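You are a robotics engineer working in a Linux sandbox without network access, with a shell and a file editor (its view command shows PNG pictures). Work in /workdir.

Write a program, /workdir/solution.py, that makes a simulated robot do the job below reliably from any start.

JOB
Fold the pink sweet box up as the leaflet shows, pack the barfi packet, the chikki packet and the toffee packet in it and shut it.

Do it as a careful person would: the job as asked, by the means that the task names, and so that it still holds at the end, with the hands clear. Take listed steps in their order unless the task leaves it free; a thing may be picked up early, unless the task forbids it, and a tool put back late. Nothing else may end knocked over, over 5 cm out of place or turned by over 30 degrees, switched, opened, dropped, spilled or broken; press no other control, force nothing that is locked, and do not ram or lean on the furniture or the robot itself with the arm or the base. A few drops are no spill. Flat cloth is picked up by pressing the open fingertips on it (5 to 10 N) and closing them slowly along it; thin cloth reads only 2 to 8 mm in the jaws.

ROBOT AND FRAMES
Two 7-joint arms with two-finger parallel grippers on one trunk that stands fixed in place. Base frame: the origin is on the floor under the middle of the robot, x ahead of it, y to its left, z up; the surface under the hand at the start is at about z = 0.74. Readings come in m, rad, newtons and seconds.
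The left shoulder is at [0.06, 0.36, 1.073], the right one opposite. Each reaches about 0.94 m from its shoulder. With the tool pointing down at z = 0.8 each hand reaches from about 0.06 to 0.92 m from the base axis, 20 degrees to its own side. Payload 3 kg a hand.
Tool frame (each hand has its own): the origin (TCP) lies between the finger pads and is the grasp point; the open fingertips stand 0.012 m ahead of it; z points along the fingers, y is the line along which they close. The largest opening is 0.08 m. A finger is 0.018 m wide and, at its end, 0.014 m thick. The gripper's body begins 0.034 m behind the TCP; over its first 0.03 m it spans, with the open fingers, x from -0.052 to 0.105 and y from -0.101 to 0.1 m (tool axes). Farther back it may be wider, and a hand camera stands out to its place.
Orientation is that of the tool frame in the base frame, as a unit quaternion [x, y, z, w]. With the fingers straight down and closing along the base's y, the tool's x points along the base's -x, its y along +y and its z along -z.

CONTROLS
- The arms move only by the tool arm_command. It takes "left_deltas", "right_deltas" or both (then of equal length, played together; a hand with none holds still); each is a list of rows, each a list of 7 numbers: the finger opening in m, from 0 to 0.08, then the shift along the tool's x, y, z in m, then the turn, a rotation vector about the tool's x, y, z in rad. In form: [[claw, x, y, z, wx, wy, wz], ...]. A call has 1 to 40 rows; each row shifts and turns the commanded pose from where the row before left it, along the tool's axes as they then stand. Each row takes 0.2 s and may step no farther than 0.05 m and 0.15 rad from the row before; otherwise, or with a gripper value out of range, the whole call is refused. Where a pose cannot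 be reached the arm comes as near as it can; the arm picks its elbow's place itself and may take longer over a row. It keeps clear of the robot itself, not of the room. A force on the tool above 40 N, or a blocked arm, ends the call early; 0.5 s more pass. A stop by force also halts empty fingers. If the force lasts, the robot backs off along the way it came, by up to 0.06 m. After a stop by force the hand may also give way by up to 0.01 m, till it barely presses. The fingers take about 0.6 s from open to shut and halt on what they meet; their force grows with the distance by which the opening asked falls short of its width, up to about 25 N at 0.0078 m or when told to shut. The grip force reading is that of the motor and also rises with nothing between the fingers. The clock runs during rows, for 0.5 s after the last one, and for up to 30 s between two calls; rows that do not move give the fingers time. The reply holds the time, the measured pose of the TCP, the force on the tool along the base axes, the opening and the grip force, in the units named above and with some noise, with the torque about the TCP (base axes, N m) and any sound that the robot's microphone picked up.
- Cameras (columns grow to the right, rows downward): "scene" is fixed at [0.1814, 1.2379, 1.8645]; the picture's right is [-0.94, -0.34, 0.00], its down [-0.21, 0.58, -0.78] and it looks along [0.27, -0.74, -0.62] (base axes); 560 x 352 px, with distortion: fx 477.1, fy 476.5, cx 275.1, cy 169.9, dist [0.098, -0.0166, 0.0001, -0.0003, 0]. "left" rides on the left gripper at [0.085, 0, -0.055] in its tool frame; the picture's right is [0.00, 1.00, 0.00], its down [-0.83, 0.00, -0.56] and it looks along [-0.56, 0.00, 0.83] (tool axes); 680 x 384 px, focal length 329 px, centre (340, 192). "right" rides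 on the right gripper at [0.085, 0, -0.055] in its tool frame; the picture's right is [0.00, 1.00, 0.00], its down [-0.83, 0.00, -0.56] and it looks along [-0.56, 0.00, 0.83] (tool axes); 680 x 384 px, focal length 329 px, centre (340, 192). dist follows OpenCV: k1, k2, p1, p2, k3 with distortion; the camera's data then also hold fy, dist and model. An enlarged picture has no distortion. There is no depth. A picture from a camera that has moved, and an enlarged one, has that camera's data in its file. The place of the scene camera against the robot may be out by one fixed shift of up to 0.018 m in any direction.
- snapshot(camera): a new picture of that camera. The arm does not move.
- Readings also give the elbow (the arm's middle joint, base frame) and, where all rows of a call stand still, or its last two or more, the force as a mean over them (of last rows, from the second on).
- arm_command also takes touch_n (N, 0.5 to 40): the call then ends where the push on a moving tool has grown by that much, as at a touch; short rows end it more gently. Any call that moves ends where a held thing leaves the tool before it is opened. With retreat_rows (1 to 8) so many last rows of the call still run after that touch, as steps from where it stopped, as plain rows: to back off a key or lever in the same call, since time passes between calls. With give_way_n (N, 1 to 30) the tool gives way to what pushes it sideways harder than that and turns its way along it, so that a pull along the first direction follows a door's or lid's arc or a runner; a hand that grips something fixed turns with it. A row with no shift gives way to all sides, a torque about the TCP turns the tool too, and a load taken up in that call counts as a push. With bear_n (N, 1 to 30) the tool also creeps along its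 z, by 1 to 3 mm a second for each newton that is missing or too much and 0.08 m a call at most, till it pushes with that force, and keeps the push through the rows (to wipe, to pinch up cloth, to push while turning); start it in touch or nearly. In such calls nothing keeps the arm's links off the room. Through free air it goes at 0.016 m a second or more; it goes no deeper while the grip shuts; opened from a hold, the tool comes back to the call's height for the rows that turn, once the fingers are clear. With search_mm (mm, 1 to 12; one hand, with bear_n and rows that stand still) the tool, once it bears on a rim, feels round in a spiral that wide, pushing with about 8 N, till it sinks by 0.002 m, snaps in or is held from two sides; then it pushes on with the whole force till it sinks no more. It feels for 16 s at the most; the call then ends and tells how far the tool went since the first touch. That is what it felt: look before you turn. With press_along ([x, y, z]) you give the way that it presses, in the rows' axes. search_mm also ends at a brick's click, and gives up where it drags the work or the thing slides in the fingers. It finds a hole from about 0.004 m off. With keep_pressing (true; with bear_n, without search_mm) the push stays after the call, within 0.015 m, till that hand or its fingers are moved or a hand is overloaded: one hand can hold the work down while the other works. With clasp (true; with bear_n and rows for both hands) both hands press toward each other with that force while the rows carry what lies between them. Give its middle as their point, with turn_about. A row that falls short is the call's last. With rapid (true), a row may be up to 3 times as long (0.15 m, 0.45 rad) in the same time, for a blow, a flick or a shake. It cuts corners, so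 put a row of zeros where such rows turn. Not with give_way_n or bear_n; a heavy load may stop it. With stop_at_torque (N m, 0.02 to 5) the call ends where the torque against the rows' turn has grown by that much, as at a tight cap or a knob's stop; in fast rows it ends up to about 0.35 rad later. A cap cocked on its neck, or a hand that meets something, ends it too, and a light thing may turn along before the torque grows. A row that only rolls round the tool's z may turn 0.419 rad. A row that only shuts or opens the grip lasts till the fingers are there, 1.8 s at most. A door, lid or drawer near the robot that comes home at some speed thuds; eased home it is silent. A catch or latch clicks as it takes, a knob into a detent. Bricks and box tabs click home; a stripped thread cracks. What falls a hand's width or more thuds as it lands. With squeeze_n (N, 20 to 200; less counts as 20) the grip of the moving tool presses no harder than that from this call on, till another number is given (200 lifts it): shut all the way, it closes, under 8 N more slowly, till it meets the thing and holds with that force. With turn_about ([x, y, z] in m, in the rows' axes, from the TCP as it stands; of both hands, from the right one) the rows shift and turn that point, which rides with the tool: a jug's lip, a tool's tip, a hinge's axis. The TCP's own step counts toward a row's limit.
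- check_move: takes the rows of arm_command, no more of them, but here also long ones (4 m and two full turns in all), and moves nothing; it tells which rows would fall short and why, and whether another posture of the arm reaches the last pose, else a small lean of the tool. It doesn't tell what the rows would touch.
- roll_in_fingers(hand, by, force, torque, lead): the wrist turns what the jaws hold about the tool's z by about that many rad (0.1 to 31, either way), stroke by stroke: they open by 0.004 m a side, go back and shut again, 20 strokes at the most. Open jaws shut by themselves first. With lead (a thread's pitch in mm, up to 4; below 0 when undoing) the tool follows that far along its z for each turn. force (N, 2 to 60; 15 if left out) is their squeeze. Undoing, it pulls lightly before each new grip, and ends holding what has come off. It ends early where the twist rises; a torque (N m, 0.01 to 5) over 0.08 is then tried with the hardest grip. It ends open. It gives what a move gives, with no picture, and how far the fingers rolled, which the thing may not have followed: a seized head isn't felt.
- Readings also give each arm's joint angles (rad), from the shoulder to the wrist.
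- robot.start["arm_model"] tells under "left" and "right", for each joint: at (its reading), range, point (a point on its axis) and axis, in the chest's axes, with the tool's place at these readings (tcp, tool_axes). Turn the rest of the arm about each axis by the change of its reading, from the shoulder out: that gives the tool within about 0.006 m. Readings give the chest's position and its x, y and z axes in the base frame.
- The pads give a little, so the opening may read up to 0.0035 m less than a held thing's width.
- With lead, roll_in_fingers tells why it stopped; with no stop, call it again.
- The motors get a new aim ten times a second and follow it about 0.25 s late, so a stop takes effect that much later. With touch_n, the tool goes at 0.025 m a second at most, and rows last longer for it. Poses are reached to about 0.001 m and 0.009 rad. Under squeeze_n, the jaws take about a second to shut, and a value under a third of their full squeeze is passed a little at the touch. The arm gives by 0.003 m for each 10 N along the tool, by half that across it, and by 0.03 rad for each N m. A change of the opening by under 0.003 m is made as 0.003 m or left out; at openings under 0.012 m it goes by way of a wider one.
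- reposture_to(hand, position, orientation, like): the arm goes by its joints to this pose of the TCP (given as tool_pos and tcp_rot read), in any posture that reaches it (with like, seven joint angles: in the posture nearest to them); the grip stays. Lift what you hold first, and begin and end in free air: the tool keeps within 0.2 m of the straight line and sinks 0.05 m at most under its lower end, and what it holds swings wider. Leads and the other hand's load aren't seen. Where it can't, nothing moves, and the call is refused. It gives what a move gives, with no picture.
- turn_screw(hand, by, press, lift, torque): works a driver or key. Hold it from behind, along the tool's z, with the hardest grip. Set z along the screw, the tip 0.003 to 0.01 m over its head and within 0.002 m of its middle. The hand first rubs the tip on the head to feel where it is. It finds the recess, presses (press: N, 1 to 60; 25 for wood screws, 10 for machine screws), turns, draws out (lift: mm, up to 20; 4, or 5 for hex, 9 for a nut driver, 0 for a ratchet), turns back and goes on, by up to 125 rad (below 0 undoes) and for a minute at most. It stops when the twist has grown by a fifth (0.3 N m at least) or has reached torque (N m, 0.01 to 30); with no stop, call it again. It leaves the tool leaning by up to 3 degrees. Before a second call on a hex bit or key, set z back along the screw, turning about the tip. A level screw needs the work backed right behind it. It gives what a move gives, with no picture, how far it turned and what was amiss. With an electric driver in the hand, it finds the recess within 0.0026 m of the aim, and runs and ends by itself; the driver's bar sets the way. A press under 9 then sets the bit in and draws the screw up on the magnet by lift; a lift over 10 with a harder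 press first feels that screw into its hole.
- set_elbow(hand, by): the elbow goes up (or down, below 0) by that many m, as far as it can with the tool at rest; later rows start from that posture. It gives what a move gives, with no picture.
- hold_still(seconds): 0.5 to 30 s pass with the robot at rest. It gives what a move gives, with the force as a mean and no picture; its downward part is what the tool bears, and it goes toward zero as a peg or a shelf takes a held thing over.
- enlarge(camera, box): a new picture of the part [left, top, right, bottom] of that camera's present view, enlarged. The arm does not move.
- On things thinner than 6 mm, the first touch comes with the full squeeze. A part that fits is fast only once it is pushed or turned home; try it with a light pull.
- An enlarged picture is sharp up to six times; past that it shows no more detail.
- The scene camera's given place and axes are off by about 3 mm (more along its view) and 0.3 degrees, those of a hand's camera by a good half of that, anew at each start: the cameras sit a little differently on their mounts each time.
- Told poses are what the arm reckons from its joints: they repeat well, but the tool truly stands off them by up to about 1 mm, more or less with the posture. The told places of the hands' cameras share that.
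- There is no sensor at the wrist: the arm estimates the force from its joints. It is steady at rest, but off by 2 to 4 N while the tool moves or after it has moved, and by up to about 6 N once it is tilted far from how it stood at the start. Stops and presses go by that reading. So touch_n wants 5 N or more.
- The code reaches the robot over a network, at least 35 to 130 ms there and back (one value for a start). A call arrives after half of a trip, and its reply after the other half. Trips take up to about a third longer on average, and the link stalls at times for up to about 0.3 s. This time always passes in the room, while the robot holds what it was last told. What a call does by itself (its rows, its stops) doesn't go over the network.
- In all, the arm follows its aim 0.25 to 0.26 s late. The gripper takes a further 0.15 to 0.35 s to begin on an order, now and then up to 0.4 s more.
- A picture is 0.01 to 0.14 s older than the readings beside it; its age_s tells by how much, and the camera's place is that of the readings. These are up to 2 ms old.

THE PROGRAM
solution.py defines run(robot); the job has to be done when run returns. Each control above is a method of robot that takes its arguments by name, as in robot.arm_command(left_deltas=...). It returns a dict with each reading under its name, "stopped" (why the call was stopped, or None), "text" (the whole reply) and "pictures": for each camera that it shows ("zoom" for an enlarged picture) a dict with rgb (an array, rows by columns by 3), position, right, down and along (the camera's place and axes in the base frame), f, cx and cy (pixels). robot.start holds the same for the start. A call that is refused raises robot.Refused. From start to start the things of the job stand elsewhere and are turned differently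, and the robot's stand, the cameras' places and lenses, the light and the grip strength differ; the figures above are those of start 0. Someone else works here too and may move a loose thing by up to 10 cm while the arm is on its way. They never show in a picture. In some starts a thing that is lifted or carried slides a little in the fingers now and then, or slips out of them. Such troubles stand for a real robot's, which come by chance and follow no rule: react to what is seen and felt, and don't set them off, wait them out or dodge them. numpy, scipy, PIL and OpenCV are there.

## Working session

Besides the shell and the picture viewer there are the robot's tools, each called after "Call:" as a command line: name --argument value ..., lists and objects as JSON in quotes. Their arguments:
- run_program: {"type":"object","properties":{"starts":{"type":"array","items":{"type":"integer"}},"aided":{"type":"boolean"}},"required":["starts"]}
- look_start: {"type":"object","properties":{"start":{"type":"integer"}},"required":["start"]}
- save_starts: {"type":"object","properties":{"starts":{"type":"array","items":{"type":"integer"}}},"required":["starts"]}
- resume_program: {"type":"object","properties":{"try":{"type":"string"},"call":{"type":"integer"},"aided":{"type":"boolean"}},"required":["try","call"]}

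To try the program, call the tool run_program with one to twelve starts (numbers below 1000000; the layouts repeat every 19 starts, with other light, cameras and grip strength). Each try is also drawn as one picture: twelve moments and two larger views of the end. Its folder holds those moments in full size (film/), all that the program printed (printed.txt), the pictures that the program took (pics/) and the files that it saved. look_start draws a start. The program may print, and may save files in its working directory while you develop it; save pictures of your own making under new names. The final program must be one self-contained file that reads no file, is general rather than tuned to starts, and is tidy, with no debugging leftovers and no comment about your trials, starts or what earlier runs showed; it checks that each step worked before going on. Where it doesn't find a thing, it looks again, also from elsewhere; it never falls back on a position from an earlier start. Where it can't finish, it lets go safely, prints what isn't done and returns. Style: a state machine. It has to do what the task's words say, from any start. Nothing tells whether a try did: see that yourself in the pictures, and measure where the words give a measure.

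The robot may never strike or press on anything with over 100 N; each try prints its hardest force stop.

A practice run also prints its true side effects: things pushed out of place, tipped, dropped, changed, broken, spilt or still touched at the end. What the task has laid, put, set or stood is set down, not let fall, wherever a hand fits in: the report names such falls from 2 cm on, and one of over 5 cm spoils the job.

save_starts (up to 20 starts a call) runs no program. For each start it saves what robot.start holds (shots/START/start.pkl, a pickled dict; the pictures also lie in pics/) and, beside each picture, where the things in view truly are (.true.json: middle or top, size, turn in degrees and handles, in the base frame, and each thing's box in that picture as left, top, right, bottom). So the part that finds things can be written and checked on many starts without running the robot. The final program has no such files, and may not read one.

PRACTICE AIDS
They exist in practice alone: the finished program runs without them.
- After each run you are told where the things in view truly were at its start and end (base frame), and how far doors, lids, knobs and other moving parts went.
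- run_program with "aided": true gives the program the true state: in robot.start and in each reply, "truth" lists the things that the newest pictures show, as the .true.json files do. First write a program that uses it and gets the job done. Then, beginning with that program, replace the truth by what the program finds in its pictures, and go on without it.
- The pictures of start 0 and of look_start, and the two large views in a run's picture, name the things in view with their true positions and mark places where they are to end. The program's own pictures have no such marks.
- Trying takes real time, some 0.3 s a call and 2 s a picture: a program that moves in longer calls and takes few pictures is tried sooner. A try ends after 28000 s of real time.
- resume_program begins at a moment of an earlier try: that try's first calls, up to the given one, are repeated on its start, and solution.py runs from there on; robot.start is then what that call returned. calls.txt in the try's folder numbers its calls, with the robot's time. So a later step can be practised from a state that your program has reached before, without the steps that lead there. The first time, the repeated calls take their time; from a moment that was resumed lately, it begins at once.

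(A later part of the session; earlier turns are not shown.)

```bash
cd /workdir; cat src/b_arms.py src/z_dev.py; cat dev/mk.py; sed -n 1,128p src/a_model.py
```

```text
# ---------------------------------------------------------------- the arms

WORK_MIDDLE, SHOULDER = (520, 100, 740), {LEFT: (60, 360), RIGHT: (60, -360)}
TIP, PALM, WRIST = (0, 0, 12), (0, 0, -35.6), (0, 0, -210)
FINGER = 13.5
POSTURE = {LEFT: [-0.6, 0.3, 0.45, 2.1, 0, 0.85, -1.6], RIGHT: [0.1, 0.4, 0.6, 1.9, 0, 0.85, -0.9]}
CAMERA, CAMERA_PITCH = (85, 0, -55), 34


def pose(p, R, opening=None, point=TIP):
    """The tool pose that puts a point of the hand at p; opening None leaves the jaws alone."""
    return np.asarray(p, float) - R @ point, R, opening


def camera_pose(eye, azimuth, pitch):
    """The hand camera at eye, looking pitch degrees off straight down, away from the azimuth."""
    R = tilt(facing(azimuth), vec(cos(azimuth), sin(azimuth), 0), pitch - CAMERA_PITCH)
    return pose(eye, R, 80, CAMERA)


def hand_blocks(opening):
    """Blocks round a hand's fingers, body, camera and wrist, in its tool frame."""
    blocks = [[(-54, 34), (-104, 104), (-100, -32)], [(30, 107), (-24, 24), (-92, -38)],
              [(-50, 50), (-50, 50), (-280, -100)]]
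    for way in (1, -1):
        blocks += [[(-12, 12), sorted(way * (opening / 2 + vec(-3, wide))), depth]
                   for wide, depth in ((17, (-8, 16)), (29, (-34, -8)))]
    return np.array(blocks, float)


class Arms:
    """Moves the hands to poses given in the frame of self.box."""

    def __init__(self, robot):
        self.robot, self.reply = robot, robot.start
        self.box = Box(WORK_MIDDLE, 0)
        self.aim = {side: self.measured(side) for side in NAME}
        self.opening = {side: min(self.width(side), 80) for side in NAME}
        self.doubt = dict.fromkeys(NAME, (0, 0))
        self.sounds, self.carrying = "", False

    def reading(self, side, name):
        return np.array(self.reply[f"{NAME[side]}_{name}"])

    def measured(self, side):
        return (1000 * self.reading(side, "tool_pos"),
                Rotation.from_quat(self.reading(side, "tcp_rot")).as_matrix())

    def width(self, side):
        return 1000 * float(self.reading(side, "gripper_width"))

    def force(self, side):
        return self.reading(side, "force") @ self.box.axes

    def where(self, side, point=TIP):
        p, R = self.measured(side)
        return self.box.from_base(p + R @ point)

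    def aimed(self, side):
        p, R = self.aim[side]
        return self.box.from_base(p), self.box.axes.T @ R

    def stretch(self, side, p):
        """The level distance of a point from this arm's shoulder."""
        return np.linalg.norm(self.box.to_base(p)[:2] - SHOULDER[side])

    def accept(self, reply):
        self.reply = reply
        self.sounds += str(reply.get("heard") or "")

    def wait(self, seconds):
        self.accept(self.robot.hold_still(seconds=seconds))

    def raise_elbow(self, side):
        self.accept(self.robot.set_elbow(hand=NAME[side], by=0.2))

    def reposture(self, side, p, R):
        """Go by the joints to this pose in the working posture, if there is a way."""
        p, R = self.box.to_base(p), self.box.axes @ R
        with suppress(self.robot.Refused):
            self.accept(self.robot.reposture_to(
                hand=NAME[side], position=(p / 1000).tolist(), like=POSTURE[side],
                orientation=Rotation.from_matrix(R).as_quat().tolist()))
            self.aim[side] = p, R

    def settle(self, side):
        if np.abs(self.reading(side, "joint angles") - POSTURE[side])[[0, 2]].max() > 0.35:
            self.reposture(side, *self.aimed(side))

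    def subdivide(self, paths, step, swing):
        """Base-frame paths of equal length, cut into rows short enough for the robot."""
        rows = {side: [(*self.aim[side], self.opening[side])] for side in paths}
        for targets in zip(*paths.values()):
            legs = [(rows[side], p - rows[side][-1][0], g, turn_of(rows[side][-1][1].T @ R))
                    for side, (p, R, g) in zip(paths, targets)]
            count = max(max(1, np.linalg.norm(shift) / step, np.linalg.norm(twist) / swing)
                        for _, shift, _, twist in legs)
            count = int(np.ceil(count - 1e-6))
            for row, shift, g, twist in legs:
                p, R, last = row[-1]
                row += [(p + shift * k / count, R @ turn(twist, k / count), last if g is None else g)
                        for k in range(1, count + 1)]
        return rows

    def play(self, paths, step=40, swing=7.5, back_off=True, **options):
        """Play base-frame paths together; tells whether a touch asked for ended the move."""
        while any(paths.values()):
            rows = self.subdivide(paths, step, swing)
            paths = {side: row[41:] for side, row in rows.items()}
            deltas = {f"{NAME[side]}_deltas": [
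                [float(x) for x in (g / 1000, *((p - p0) @ R0 / 1000), *np.radians(turn_of(R0.T @ R)))]
                for (p0, R0, _), (p, R, g) in zip(row, row[1:41])] for side, row in rows.items()}
            self.accept(self.robot.arm_command(**deltas, **options))
            stopped = self.reply["stopped"] or ""
            touched = "as was asked" in stopped
            done = int(next(iter(re.findall(r"row (\d+)", stopped)), 1))
            if "left the tool" in stopped and not self.carrying:
                paths = {side: row[done:] for side, row in rows.items()}
                for side, row in rows.items():
                    self.aim[side], self.opening[side] = self.measured(side), row[done][2]
                    self.doubt[side] = 1, 1
                continue
            for side, row in rows.items():
                p, R, self.opening[side] = row[:41][-1]
                self.aim[side] = p, R
                if (stopped and not touched) or f"{NAME[side]} hand out of reach" in self.reply["text"]:
                    self.aim[side], self.doubt[side] = self.measured(side), (1, 1)
                elif touched or "bear_n" in options:
                    self.aim[side], self.doubt[side] = (self.measured(side)[0], R), (1, self.doubt[side][1])
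            if touched:
                return True
            for side in NAME:
                if f"{NAME[side]} hand" in stopped:
                    self.aim[side], self.doubt[side] = self.measured(side), (1, 1)
            if "blocked" in stopped and back_off:
                self.play({side: [(p, R, None) for p, R, _ in row[:done][-5:][::-1]]
                           for side, row in rows.items()}, step, swing, False)
            if stopped:
                raise Failed(f"a move was stopped: {stopped}")
        return False

    def move_both(self, paths, **options):
        return self.play({side: [(self.box.to_base(p), self.box.axes @ R, g) for p, R, g in path]
                          for side, path in paths.items()}, **options)

    def move(self, side, *path, **options):
        return self.move_both({side: path}, **options)

    def travel(self, side, *path, **options):
        """A move that ends in free air, where the reading shows what the robot's own aim is."""
        self.move(side, *path, **options)
        (p, R), (q, Q) = self.aim[side], self.measured(side)
        shift, twist = q - p, turn_of(Q @ R.T)
        share = np.maximum(self.doubt[side], (np.linalg.norm(shift) > 3.5, np.linalg.norm(twist) > 1.1))
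        self.aim[side] = p + share[0] * shift, turn(twist, share[1]) @ R
        self.doubt[side] = share / (1 + share)

    def nudge(self, side, shift, opening=None, step=3, **options):
        p, R = self.aimed(side)
        return self.move(side, (p + shift, R, opening), step=step, **options)

    def set_jaws(self, side, opening, **options):
        self.nudge(side, 0, opening, **options)

    def put_down(self, side):
        self.carrying = False
        self.set_jaws(side, self.width(side) + 6, squeeze_n=200)
        self.wait(0.5)

    def rise(self, side, z):
        p, R = self.aimed(side)
        self.travel(side, (p + Z * max(5, z - self.where(side)[2]), R, None), step=20)

    def yielding(self, side, force):
        """The shift of the aim that brings the force on the hand nearer to this one."""
        excess = self.force(side) - force
        return excess / (3.5, 3, 2.5) + U * excess[2] * 0.08

    def bear_down(self, side, newtons, rounds=3):
        """Shift the aim till the hand pushes straight down with this force."""
        for k in range(rounds):
            if k and np.abs(self.force(side) - newtons * Z).max() < 2:
                break
            self.nudge(side, self.yielding(side, newtons * Z))

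    def palm_press(self, side, across, sideways, down, R, rounds):
        """Roll the palm to the turn R and press in short steps till both forces are felt."""
        for _ in range(rounds):
            p, Q = self.aimed(side)
            shift = np.clip(self.yielding(side, (sideways + 2) * across + (down + 3) * Z), -2.5, 2.5)
            self.move(side, pose(p + Q @ PALM + shift, R, None, PALM), step=4)
            if self.force(side) @ across > sideways and self.force(side)[2] > down:
                break

    def press_on(self, side, u, v, R, newtons, opening=80):
        """Set the fingertips down on flat card and bear on it."""
        p = vec(u, v, 2 * HALF_CARD)
        self.travel(side, pose(p + 100 * Z, R, opening), pose(p + 9 * Z, R), step=30)
        if not self.nudge(side, -20 * Z, touch_n=5):
            raise Failed("there was no card under the fingers")
        self.bear_down(side, newtons)

    def lookout(self, side, out=200, z=230):
        """A pose beside the box, clear of it, from which the hand's camera sees it."""
        square = self.box.axes.T
        return pose(square @ vec(10, out * side, z), square @ facing(90 * side, 0, 10 * side), 80)


# ---------------------------------------------------------------- dev hooks
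import json, pickle, time, builtins
np.set_printoptions(suppress=True, precision=1, linewidth=200)
LOG = open("log.txt", "w"); REC = []
def log(*a): builtins.print(*a, file=LOG); LOG.flush()
def print(*a): log("!!", *a); builtins.print(*a)
SH = {"front": "F", "back": "B", "lid": "L", "flap": "T"}; TN = {"front wall": "front", "back wall": "back", "lid": "lid", "tuck flap": "flap"}
for _n in NAME.values():
    for _p, _s in (("front ear", "fe"), ("back ear", "be"), ("outer wall", "o"), ("wall top", "t"), ("inner wall", "i"), ("wing", "w")):
        SH[f"{_n} {_p}"] = _n[0] + _s; TN[f"{_n} {_p}".replace("wing", "lid wing")] = f"{_n} {_p}"
RNG = np.random.default_rng()
Arms.torque = lambda self, side: self.reading(side, 'ft_torque') @ self.box.axes
G = dict(calls=0, truth=[], t=0, pics=0)
class Proxy:
    def __init__(s, r): s.r = r; s.start = r.start; s.Refused = r.Refused
    def __getattr__(s, k):
        def f(**kw):
            G["calls"] += 1
            r = getattr(s.r, k)(**kw); G["t"] = r.get("t", G["t"])
            if "truth" in r: G["truth"] = r["truth"]
            if FAULT and k == "arm_command" and not r["stopped"]:
                for s_, n_ in NAME.items():
                    d_ = kw.get(n_ + "_deltas")
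                    if d_ and d_[-1][0] < 0.002 < G["job"].arms.opening[s_] / 1000 and r[n_ + "_gripper_width"] > 0.0015 and RNG.random() < FAULT:
                        r = dict(r, stopped=f"stopped in row 1 ({n_} hand): FAKE #{G['calls']}")
            if k == "snapshot": G["data"] = r["pictures"][kw["camera"]]
            for ln in r["text"].split("\n"):
                if k not in ("snapshot", "set_elbow") and not ln.startswith(("t:", "left_", "right_", "chest", "left joints", "right joints", "stops so far", "hardest press", "truth")) and "as was asked" not in ln and "elbow" not in ln: log(f"   >> #{G['calls']}", ln[:200])
            if k in ("set_elbow", "reposture_to"): builtins.print(f"#{G['calls']} elbow {kw['hand']}", np.array(G["job"].arms.reply[kw["hand"] + "_elbow"]) * 1000, np.array(r[kw["hand"] + "_elbow"]) * 1000, r[kw["hand"] + "_joint angles"], file=MOV)
            if k == "arm_command":
                a = G["job"].arms; a.reply = r
                builtins.print(f"#{G['calls']} {G['t']:.1f}", *[f"{NAME[s_][0]}{a.where(s_)} F{a.force(s_)} g{a.width(s_):.1f}" + (f" M{100 * a.torque(s_)}" if a.where(s_)[1] < -240 and a.where(s_)[2] < 50 else "") for s_ in NAME if NAME[s_] + "_deltas" in kw], "touch" if r["stopped"] else "", " ".join(f"{SH[n]}={v:.1f}" for n, v in sorted(tang().items()) if abs(v) > 1.5), tpose(a.box), "|", *[f"{n_[0]}e{np.array(r[n_ + '_elbow']) * 1000} {np.round(np.degrees(r[n_ + '_joint angles']))}" for n_ in NAME.values()], file=MOV, flush=True)
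            return r
        return f
MOV = open("moves.txt", "w")
def tang(): return {TN[t["name"][15:]]: t["now"] for t in G["truth"] if "now" in t and t["name"][15:] in TN}
def tpose(box):
    T = {TN.get(t["name"][15:], t["name"][15:]): t for t in G["truth"] if t["name"].startswith("pink")}
    A = tang(); ref = Box((0, 0, 0), 0).folded(A); R, t = ref.frames(); names = list(PANELS); a = []; b = []
    for n, th in T.items():
        if n == "": a.append(0); b.append(complex(*th["centre"][:2]))
        elif n in PANELS and "pivot" in th:
            par = PANELS[n][0]; q = par
            while q != "floor" and q in A: q = PANELS[q][0]
            if q != "floor": continue
            p = vec(*PANELS[n][1], 0)
            if "ear" in n: p[0] = -90 if "front" in n else 90
            if "wing" in n: p[0] = 175.8
            w = R[names.index(par)] @ p + t[names.index(par)]; a.append(complex(*w[:2])); b.append(complex(*th["pivot"][:2]))
    if len(a) < 3: return "?"
    a = np.array(a); b = 1000 * np.array(b); r = ((b - b.mean()) * np.conj(a - a.mean())).sum(); r /= abs(r); o = b.mean() - r * a.mean()
    e = box.from_base((o.real, o.imag, 740))
    return f"true{e[:2]} {np.degrees(np.angle(r)) - box.yaw:.1f}"
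def wrap(cls, name, after):
    f = getattr(cls, name)
    def g(self, *a, **k):
        t0 = time.time(); r = f(self, *a, **k); after(self, r, time.time() - t0, *a, **k); return r
    setattr(cls, name, g)
def _pic(job, r, dt, side):
    r.call = G["calls"]; r.side = side
    REC.append(dict(call=G["calls"], side=side, hands=r.hands, mount=job.mounts[side], box=(job.arms.box.origin, job.arms.box.yaw, job.arms.box.angles), truth=G["truth"], cam={k: v for k, v in G["data"].items() if k != "rgb"}))
    pickle.dump(REC, open("rec.pkl", "wb"))
wrap(Job, "picture", _pic)
def _loc(card, r, dt, box, pic, creases=(), span=None, shapes=0, **k):
    b, share = r; A = tang()
    for x in REC:
        if x["call"] == pic.call: x.update(creases=creases, span=span, out=(b.origin, b.yaw, b.angles))
    pickle.dump(REC, open("rec.pkl", "wb"))
    log(f"  look#{pic.call}{NAME[pic.side][0]} {share:.2f} at {b.origin[:2]} {b.yaw:.1f} {tpose(b)}", " ".join(f"{SH[n]}={v:.0f}" + (f"/{A[n]:.0f}" if n in A and abs(A[n] - v) > 2.5 else "") for n, v in b.angles.items() if n in creases or (n in A and abs(A[n] - v) > 2.5) or (n in ("back", "lid") and abs(v) > 5)), f"{dt:.1f}s" if dt > 2.5 else "")
wrap(Card, "locate", _loc)
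wrap(Card, "calibrate", lambda c, r, dt, box, views: log("  calib z", round(r[0].origin[2], 1), tpose(r[0]), *[np.round(m, 2).tolist() for m in r[1].values()], [round(c.evidence(r[0], p)[1], 2) for _, p in views]))
def _fit(p, r, dt, pic, place):
    t = [t for t in G["truth"] if t["name"].startswith(p.name)]
    log(f"  fit#{pic.call} {p.name} {r[1]:.2f} {r[0]}", t and (r[0][:3] - 1000 * np.array(t[0]["centre"]) - (0, 0, 8), round((r[0][3] - t[0]["yaw"] + 90) % 180 - 90, 1), t[0]["tilt"]))
wrap(Packet, "fit", _fit)
_steps = Job.steps
def steps(job):
    global RESUME
    if RESUME and len(RESUME) == 1: RESUME = RESUME[0]
    elif RESUME: RESUME = min(RESUME, key=lambda r: sum(np.linalg.norm(job.arms.measured(k)[0] - r["aim"][k][0]) for k in NAME) + 100 * abs(r["t"] - job.robot.start["t"]))
    G["job"] = job; skip = RESUME and RESUME["step"]
    if RESUME: G["t"] = job.robot.start["t"]
    if RESUME:
        job.arms.box = Box(*RESUME["box"]); job.mounts = {k: np.array(v) for k, v in RESUME["mounts"].items()}; job.holder, job.grip = RESUME["hold"]
        job.leaflet = RESUME["leaflet"]; job.calibrated = True; job.seated = set(RESUME.get("seated", NAME)); job.arms.opening = RESUME["opening"]; G["calls"] = RESUME["calls"]
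        if "aim" in RESUME: job.arms.aim = {k: (np.array(p), np.array(R)) for k, (p, R) in RESUME["aim"].items()}
    for step in _steps(job):
        if skip and step[0] != skip: continue
        skip = None
        if step[0] in (STOP or '').split(',') or (STOP == "next" and step[0] != RESUME["step"]): return
        b = job.arms.box
        builtins.print(repr(dict(t=G["t"], step=step[0], calls=G["calls"], box=(b.origin.tolist(), b.yaw, {k: float(v) for k, v in b.angles.items()}), mounts={k: v.tolist() for k, v in job.mounts.items()}, hold=(job.holder, job.grip), leaflet=job.leaflet and float(job.leaflet), seated=list(job.seated), opening={k: float(v) for k, v in job.arms.opening.items()}, aim={k: (p.tolist(), R.tolist()) for k, (p, R) in job.arms.aim.items()})), file=open("states.txt", "a"))
        log(f"== {step[0]} #{G['calls']} t={G['t']:.0f}"); builtins.print("==", step[0], file=MOV)
        yield step
    log(f"== end #{G['calls']} t={G['t']:.0f}")
Job.steps = steps
_run = run
def run(robot): _run(Proxy(robot))
"""mk.py [final] [stop=NAME] [resume=RUN:STEP]"""
import sys,glob
o=dict(a.split('=',1) if '=' in a else (a,1) for a in sys.argv[1:])
s=''.join(open(f).read() for f in sorted(glob.glob('/workdir/src/[a-y]_*.py')))
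if 'final' not in o:
    R='None'
    if 'resume' in o:
        R=[]
        for spec in o['resume'].split(','):
            run,step=spec.split(':')
            R.append([l for l in open(f'/workdir/runs/{run}/states.txt') if step in eval(l,{'inf':1e9})['step']][0].strip().replace('inf','1e9')); print(run,'call',eval(R[-1])['calls'],eval(R[-1])['step'])
        R='['+','.join(R)+']'
    s+=f"\nRESUME = {R}\nSTOP = {o.get('stop')!r}\nFAULT = {o.get('fault',0)}\n"+open('/workdir/src/z_dev.py').read()
if 'extra' in o: s+=open(o['extra']).read()
open('/workdir/solution.py','w').write(s); compile(s,'solution.py','exec')
"""Fold a roll-end tuck-top box from its flat blank, pack three packets and shut it.

Lengths are in mm and angles in degrees. The box frame has its origin on the table under
the middle of the box's floor, u toward the lid, v to the left and z up. A side is +1 for
left and -1 for right, both for the box's parts and for the hands.
"""
import re
from collections import namedtuple
from contextlib import suppress
from enum import Enum

import cv2
import numpy as np
from scipy.spatial.transform import Rotation

LEFT, RIGHT = 1, -1
NAME = {LEFT: "left", RIGHT: "right"}
U, V, Z = np.eye(3)


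class Failed(Exception):
    """A step cannot be done."""


# ---------------------------------------------------------------- geometry

def sin(a):
    return np.sin(np.radians(a))


def cos(a):
    return np.cos(np.radians(a))


def vec(*values):
    return np.array(values, float)


def turn(axis, angle=1.0):
    return Rotation.from_rotvec(np.asarray(axis, float) * angle, degrees=True).as_matrix()


def turn_of(R):
    return Rotation.from_matrix(R).as_rotvec(degrees=True)


def tilt(R, toward, angle):
    """Lean the wrist toward a level direction."""
    return turn(np.cross(Z, toward), angle) @ R


def facing(azimuth, lean_u=0.0, lean_v=0.0):
    """Fingers down, the camera on the side of the azimuth, the wrist leaning along u and v."""
    return turn((-lean_v, lean_u, 0)) @ turn(Z, azimuth + 180) @ np.diag([-1.0, 1.0, -1.0])


# ---------------------------------------------------------------- the box

HALF_CARD = 1.4
HINGE_U, EAR_V = 54.0, 90.0
RIM_Z, LID_LENGTH = 72.4, 104.7


def blank_panels():
    """name: (parent, point on the hinge, hinge axis, outline on the flat blank)"""
    def rectangle(u0, u1, v0, v1):
        return [(u0, v0), (u1, v0), (u1, v1), (u0, v1)]

    notch = [(-124.4 + 11 * sin(a), 11 * cos(a)) for a in range(0, 181, 45)]
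    flap = [(229.7, 77), (274, 77), (288, 71), (294, 57)]
    ear = [(57, 90), (122.3, 90), (120.8, 115), (106.2, 139.5), (61, 139.5), (57, 135.5)]
    inner = [(51, 171.1), (48, 239.3), (39, 239.3), (37, 242.5), (20, 242.5), (18, 239.3)]
    wing = [(127, 82.2), (131, 97), (136, 107), (147, 122), (158, 133), (172, 143.3),
            (200, 143.3), (223, 82.2)]
    panels = {
        "floor": (None, (0, 0), U, rectangle(-54, 54, -93.3, 93.3)),
        "front": ("floor", (-54, 0), V, [(-54, -90), (-54, 90), (-124.4, 90), *notch, (-124.4, -90)]),
        "back": ("floor", (54, 0), -V, rectangle(54, 125, -90, 90)),
        "lid": ("back", (125, 0), -V, rectangle(125, 229.7, -82.5, 82.5)),
        "flap": ("lid", (229.7, 0), -V, flap + [(u, -v) for u, v in flap[::-1]]),
    }
    for side, name in NAME.items():
        for part, parent, outline in (
                ("front ear", "front", [(-u, v) for u, v in ear]),
                ("back ear", "back", ear),
                ("outer wall", "floor", rectangle(-55.5, 55.5, 93.3, 164.2)),
                ("wall top", f"{name} outer wall", rectangle(-55.5, 55.5, 164.2, 171.1)),
                ("inner wall", f"{name} wall top", inner + [(-u, v) for u, v in inner[::-1]]),
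                ("wing", "lid", wing)):
            panels[f"{name} {part}"] = (parent, (0, side * outline[0][1]), side * U,
                                        [(u, side * v) for u, v in outline])
    return panels


PANELS = blank_panels()
HINGES = list(PANELS)[1:]


class Box:
    """Where the box stands and how far each of its creases is folded."""

    def __init__(self, origin, yaw, angles=None):
        self.origin, self.yaw = np.array(origin, float), float(yaw)
        self.angles = dict(angles or dict.fromkeys(HINGES, 0.0))
        self.axes = turn(Z, yaw)

    def placed(self, x, y, yaw):
        return Box((x, y, self.origin[2]), yaw, self.angles)

    def folded(self, angles):
        return Box(self.origin, self.yaw, {**self.angles, **angles})

    def to_base(self, p):
        return self.origin + np.asarray(p, float) @ self.axes.T

    def from_base(self, p):
        return (np.asarray(p, float) - self.origin) @ self.axes

    def frames(self):
        """For each panel, the turn and shift from the flat blank to the base frame."""
        frames = {"floor": (self.axes, self.origin + HALF_CARD * Z)}
        for name in HINGES:
            parent, point, axis, _ = PANELS[name]
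            R0, t0 = frames[parent]
            R, p = turn(axis, self.angles[name]), vec(*point, 0)
            frames[name] = (R0 @ R, R0 @ (p - R @ p) + t0)
        return tuple(np.array(x) for x in zip(*frames.values()))
```

```bash
cd /workdir; awk '$4!="arm_command"{printf "%s:%s:%s  ", $1,$2,substr($4,1,4)}' runs/081_start307/calls.txt; echo; ls runs/081_start307/pics | grep png | tr '\n' ' '; ls dev; ls runs | tail -40 | tr '\n' ' '
```

```text
3:2.4:snap  6:9.0:snap  8:12.6:snap  11:18.1:snap  13:21.5:snap  16:25.0:snap  22:33.1:snap  38:57.7:snap  44:65.8:snap  53:83.4:snap  55:84.6:snap  63:94.0:snap  66:110.9:hold  69:115.7:snap  74:122.5:snap  76:125.0:repo  79:128.0:snap  87:139.6:snap  88:141.2:repo  102:176.4:hold  106:185.4:snap  108:186.8:snap  118:202.8:snap  123:226.5:hold  127:235.9:snap  132:242.6:snap  136:247.0:snap  146:260.4:snap  147:262.2:repo  154:282.7:hold  158:291.3:snap  160:292.7:snap  163:294.9:snap  167:311.7:hold  172:318.4:snap  179:327.2:snap  183:331.8:snap  194:345.2:snap  201:364.8:hold  205:373.4:snap  207:374.8:snap  211:378.0:snap  212:380.4:repo  216:397.0:hold  221:403.6:snap  223:405.1:snap  226:407.1:snap  231:415.1:snap  233:416.3:snap  236:418.5:snap  262:468.7:snap  266:474.0:snap  273:482.8:snap  274:484.4:repo  302:531.7:hold  323:559.2:snap  330:568.4:snap  332:571.0:repo  335:574.3:snap  346:587.6:snap  372:634.5:hold  408:676.1:snap  410:677.4:snap  418:685.8:snap  420:688.4:set_  422:691.3:set_  424:693.5:set_  426:695.6:set_  430:710.9:hold  433:716.1:snap  440:724.7:snap  442:727.7:repo  445:731.1:snap  452:739.4:snap  454:741.6:set_  456:743.9:set_  458:746.5:set_  460:748.6:set_  464:763.8:hold  467:768.7:snap  469:770.0:snap  474:773.8:snap  479:790.8:hold  484:797.9:snap  492:811.2:snap  494:813.9:snap  496:815.7:snap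  504:829.9:snap  509:839.4:hold  512:849.5:repo  514:850.5:snap  516:854.1:snap  519:859.1:snap  521:861.1:snap  523:863.0:snap  531:878.7:snap  536:888.3:hold  539:894.1:repo  541:895.0:snap  543:898.5:snap  546:904.3:snap  548:906.5:snap  550:908.2:snap  558:922.7:snap  563:932.7:hold  566:938.7:repo  568:939.6:snap  570:943.5:snap  572:946.9:snap  575:955.8:repo  578:959.4:snap  585:967.8:snap  594:991.1:hold  598:996.6:snap  600:1003.1:snap  603:1017.2:hold  607:1022.6:snap  
000_left.png 000_right.png 000_scene.png 003_left.png 007_left.png 009_left.png 013_right.png 016_right.png 019_right.png 026_right.png 046_right.png 053_right.png 065_right.png 067_right.png 077_right.png 085_right.png 091_left.png 097_left.png 106_left.png 130_left.png 133_left.png 144_left.png 156_left.png 161_right.png 166_right.png 177_right.png 191_right.png 193_right.png 196_right.png 206_right.png 214_left.png 218_left.png 230_left.png 242_left.png 244_left.png 249_left.png 260_left.png 262_left.png 265_left.png 270_left.png 272_left.png 276_left.png 304_left.png 308_left.png 315_left.png 368_left.png 375_right.png 380_right.png 392_right.png 457_right.png 459_right.png 467_right.png 483_right.png 490_left.png 495_left.png 502_left.png 518_left.png 520_left.png 525_left.png 536_left.png 544_right.png 546_right.png 548_right.png 556_left.png 567_left.png 569_left.png 572_right.png 574_right.png 576_right.png 584_left.png 595_left.png 597_left.png 600_right.png 602_right.png 604_right.png 612_left.png 623_left.png 625_left.png 627_left.png 633_left.png 640_left.png 654_left.png 656_left.png 663_left.png base.py
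c1.py
chk.py
drop.sh
ed.py
el.sh
final_063.py
final_069.py
final_072.py
final_081.py
geo.py
lay.py
mk.py
mont.py
mv.sh
p1.py
prim.py
q1.py
q2.py
q3.py
q4.py
q5.py
q6.py
q7.py
q8.py
q9.py
r.py
rl.sh
sh.sh
sim.py
src_046
src_049
src_056
src_062
src_068
src_072
src_081
sw.py
t1.py
t10.py
t11.py
t12.py
t13.py
t14.py
t15.py
t16.py
t2.py
t3.py
t4.py
t5.py
t6.py
t7.py
t8.py
t9.py
v.py
x1.py
x_abort.py
x_crowd.py
x_drag.py
x_roll.py
xd.py
071_start113 071_start14 071_start3 071_start8 072_start200 072_start201 072_start202 072_start203 072_start204 072_start205 072_start206 072_start207 072_start208 072_start209 073_start210 073_start211 073_start212 073_start213 073_start214 073_start215 073_start216 073_start217 073_start218 074_start210 075_start210 076_start31 077_start35 078_start35 079_start31 080_start35 081_start300 081_start301 081_start302 081_start303 081_start304 081_start305 081_start306 081_start307 081_start308 081_start309 
```

```bash
cd /workdir; python3 dev/mk.py "stop=fold the right wing"; cat dev/sh.sh dev/mv.sh dev/rl.sh dev/el.sh; cat dev/x_roll.py
```

```text
#!/bin/bash
# sh.sh RUN from to [drop-regex]
sed -E "s/ \|.*//; s/ (${4:-XX})=[-0-9.]+//g; s/\.[0-9]([] ])/\1/g; s/ +/ /g; s/\[ /[/g" /workdir/runs/$1/moves.txt | cut -c1-140 | awk -v a=$2 -v b=$3 '{n=substr($1,2)+0} n>=a && n<=b'
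#!/bin/bash
# mv.sh RUN from to [drop-regex]
sed -n "/== $2/,/== $3/p" /workdir/runs/$1/moves.txt | sed -E "s/ \|.*//; s/ (${4:-XX})=[-0-9.]+//g; s/\.[0-9]([] ])/\1/g; s/ +/ /g; s/\[ /[/g" | cut -c1-150
#!/bin/bash
# rl.sh RUN l|r [from to]: the roll in detail
python3 - "$@" <<'P'
import sys,re
run,s=sys.argv[1:3]; lo,hi=(int(x) for x in (sys.argv[3:5] or (0,9999)))
log=open(f'/workdir/runs/{run}/log.txt').read()
for l in open(f'/workdir/runs/{run}/moves.txt'):
    m=re.match(r'#(\d+) (\S+) '+s+r'\[(.*?)\] F\[(.*?)\] g(\S+)',l)
    if not m or not lo<=int(m[1])<=hi: continue
    p=[float(x) for x in m[3].split()]; F=[float(x) for x in m[4].split()]
    if abs(p[1])>115 or p[2]>112 or f'{s}t=' not in l: continue
    A=dict(re.findall(r' (\w+)=([-.\d]+)',l.split('|')[0])); o,t,i=(float(A.get(s+k,'nan')) for k in 'oti')
    print(m[1],f'v{abs(p[1]):.1f} z{p[2]:.1f} F{F[0]:.0f},{F[1]:.0f},{F[2]:.0f} g{m[5]} o{o:.0f} t{t:.0f} sum{o+t+i-90:.1f}','B'+A.get('B','')[:2],*[x[:20] for x in re.findall(f'>> #{m[1]} (.*)',log)])
P
#!/bin/bash
# el.sh RUN from to: right hand place, elbow and joints
sed -n "/== $2/,/== $3/p" /workdir/runs/$1/moves.txt | python3 -c "
import sys,re
for l in sys.stdin:
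    if l.startswith('==') or 'elbow' in l: print(l.strip()[:150]); continue
    m=re.match(r'(#\d+) \S+ .*?r\[(.*?)\] F',l); e=re.search(r're\[(.*?)\] \[(.*?)\]',l)
    if m: print(m[1],[round(float(x)) for x in m[2].split()],'e',[round(float(x)) for x in e[1].split()],[round(float(x)) for x in e[2].split()])
"

def roll_side(arms, side):
    lift_edge(arms, side, (0, 167 * side), side * V, 72.3, facing(180), 8, 65, 64, 0.35)
    arms.move(side, *[wall_pose(side, 250, z, 0, 65, "inner") for z in (30, 5)], step=10)
    arms.move(side, *[wall_pose(side, *row, 65, "inner") for row in (
        (236, 5, 0), (231, 13, 0), (226, 28, 4))], step=5)
    arms.move(side, *[wall_pose(side, *row, 65, "inner") for row in (
        (217, 50, 10), (204, 71, 17), (185, 90, 25), (159, 105, 33), (128, 112, 40), (98, 108, 45))], step=8)
    W = lambda *rows, **k: arms.move(side, *[wall_pose(side, *row, "outer") for row in rows], **k)
    W((125, 43, 45, 65), (110, 45, 45, 70), (98, 45, 45, 80), step=8)
    W((98, 36, 40, 80), (99, 26, 35, 80), (101, 20, 33, 80), step=8)
    v, z = 101, 20
    for k in range(14):
        F = arms.force(side)
        if F[2] < 10: z -= 1.5
        if F[2] > 4 and F[1] * side < 14: v -= 1.5
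        W((v, z, 33, 80 - 3 * max(0, k - 7)), step=3)
    W((v, z + 4, 26, 56), step=3)
    W((v, z + 7.5, 19, 46), step=3)
    arms.wait(3)
    W((v + 1, z + 10, 12, 38), step=3)
    W((96, 32, 6, 30), step=3)
    W((96, 34, 0, 22), step=3)
    arms.move(side, wall_pose(side, 95, 34, 0, 9.5, "outer", squeeze=True), step=3)
    def G9(z, g): p, R, _ = wall_pose(side, 95, z, 0, 9.7, "outer"); arms.move(side, (p, R, g), step=3)
    G9(33.5, 10.5)
    z = 33
    for newtons in (14, 21, 28):
        while arms.force(side)[2] < newtons and z > 14:
            z -= 2.5
            G9(z, 10.5)
        if arms.sounds.count("click") > 1:
            break
        G9(z - 0.5, 0)
        G9(z, 10.5)
    arms.move(side, wall_pose(side, 102, 30, 0, 24, "outer"))
    arms.wait(0.5)
    arms.rise(side, 110)
TRIES = 1
def seat_side(arms, side): pass
```

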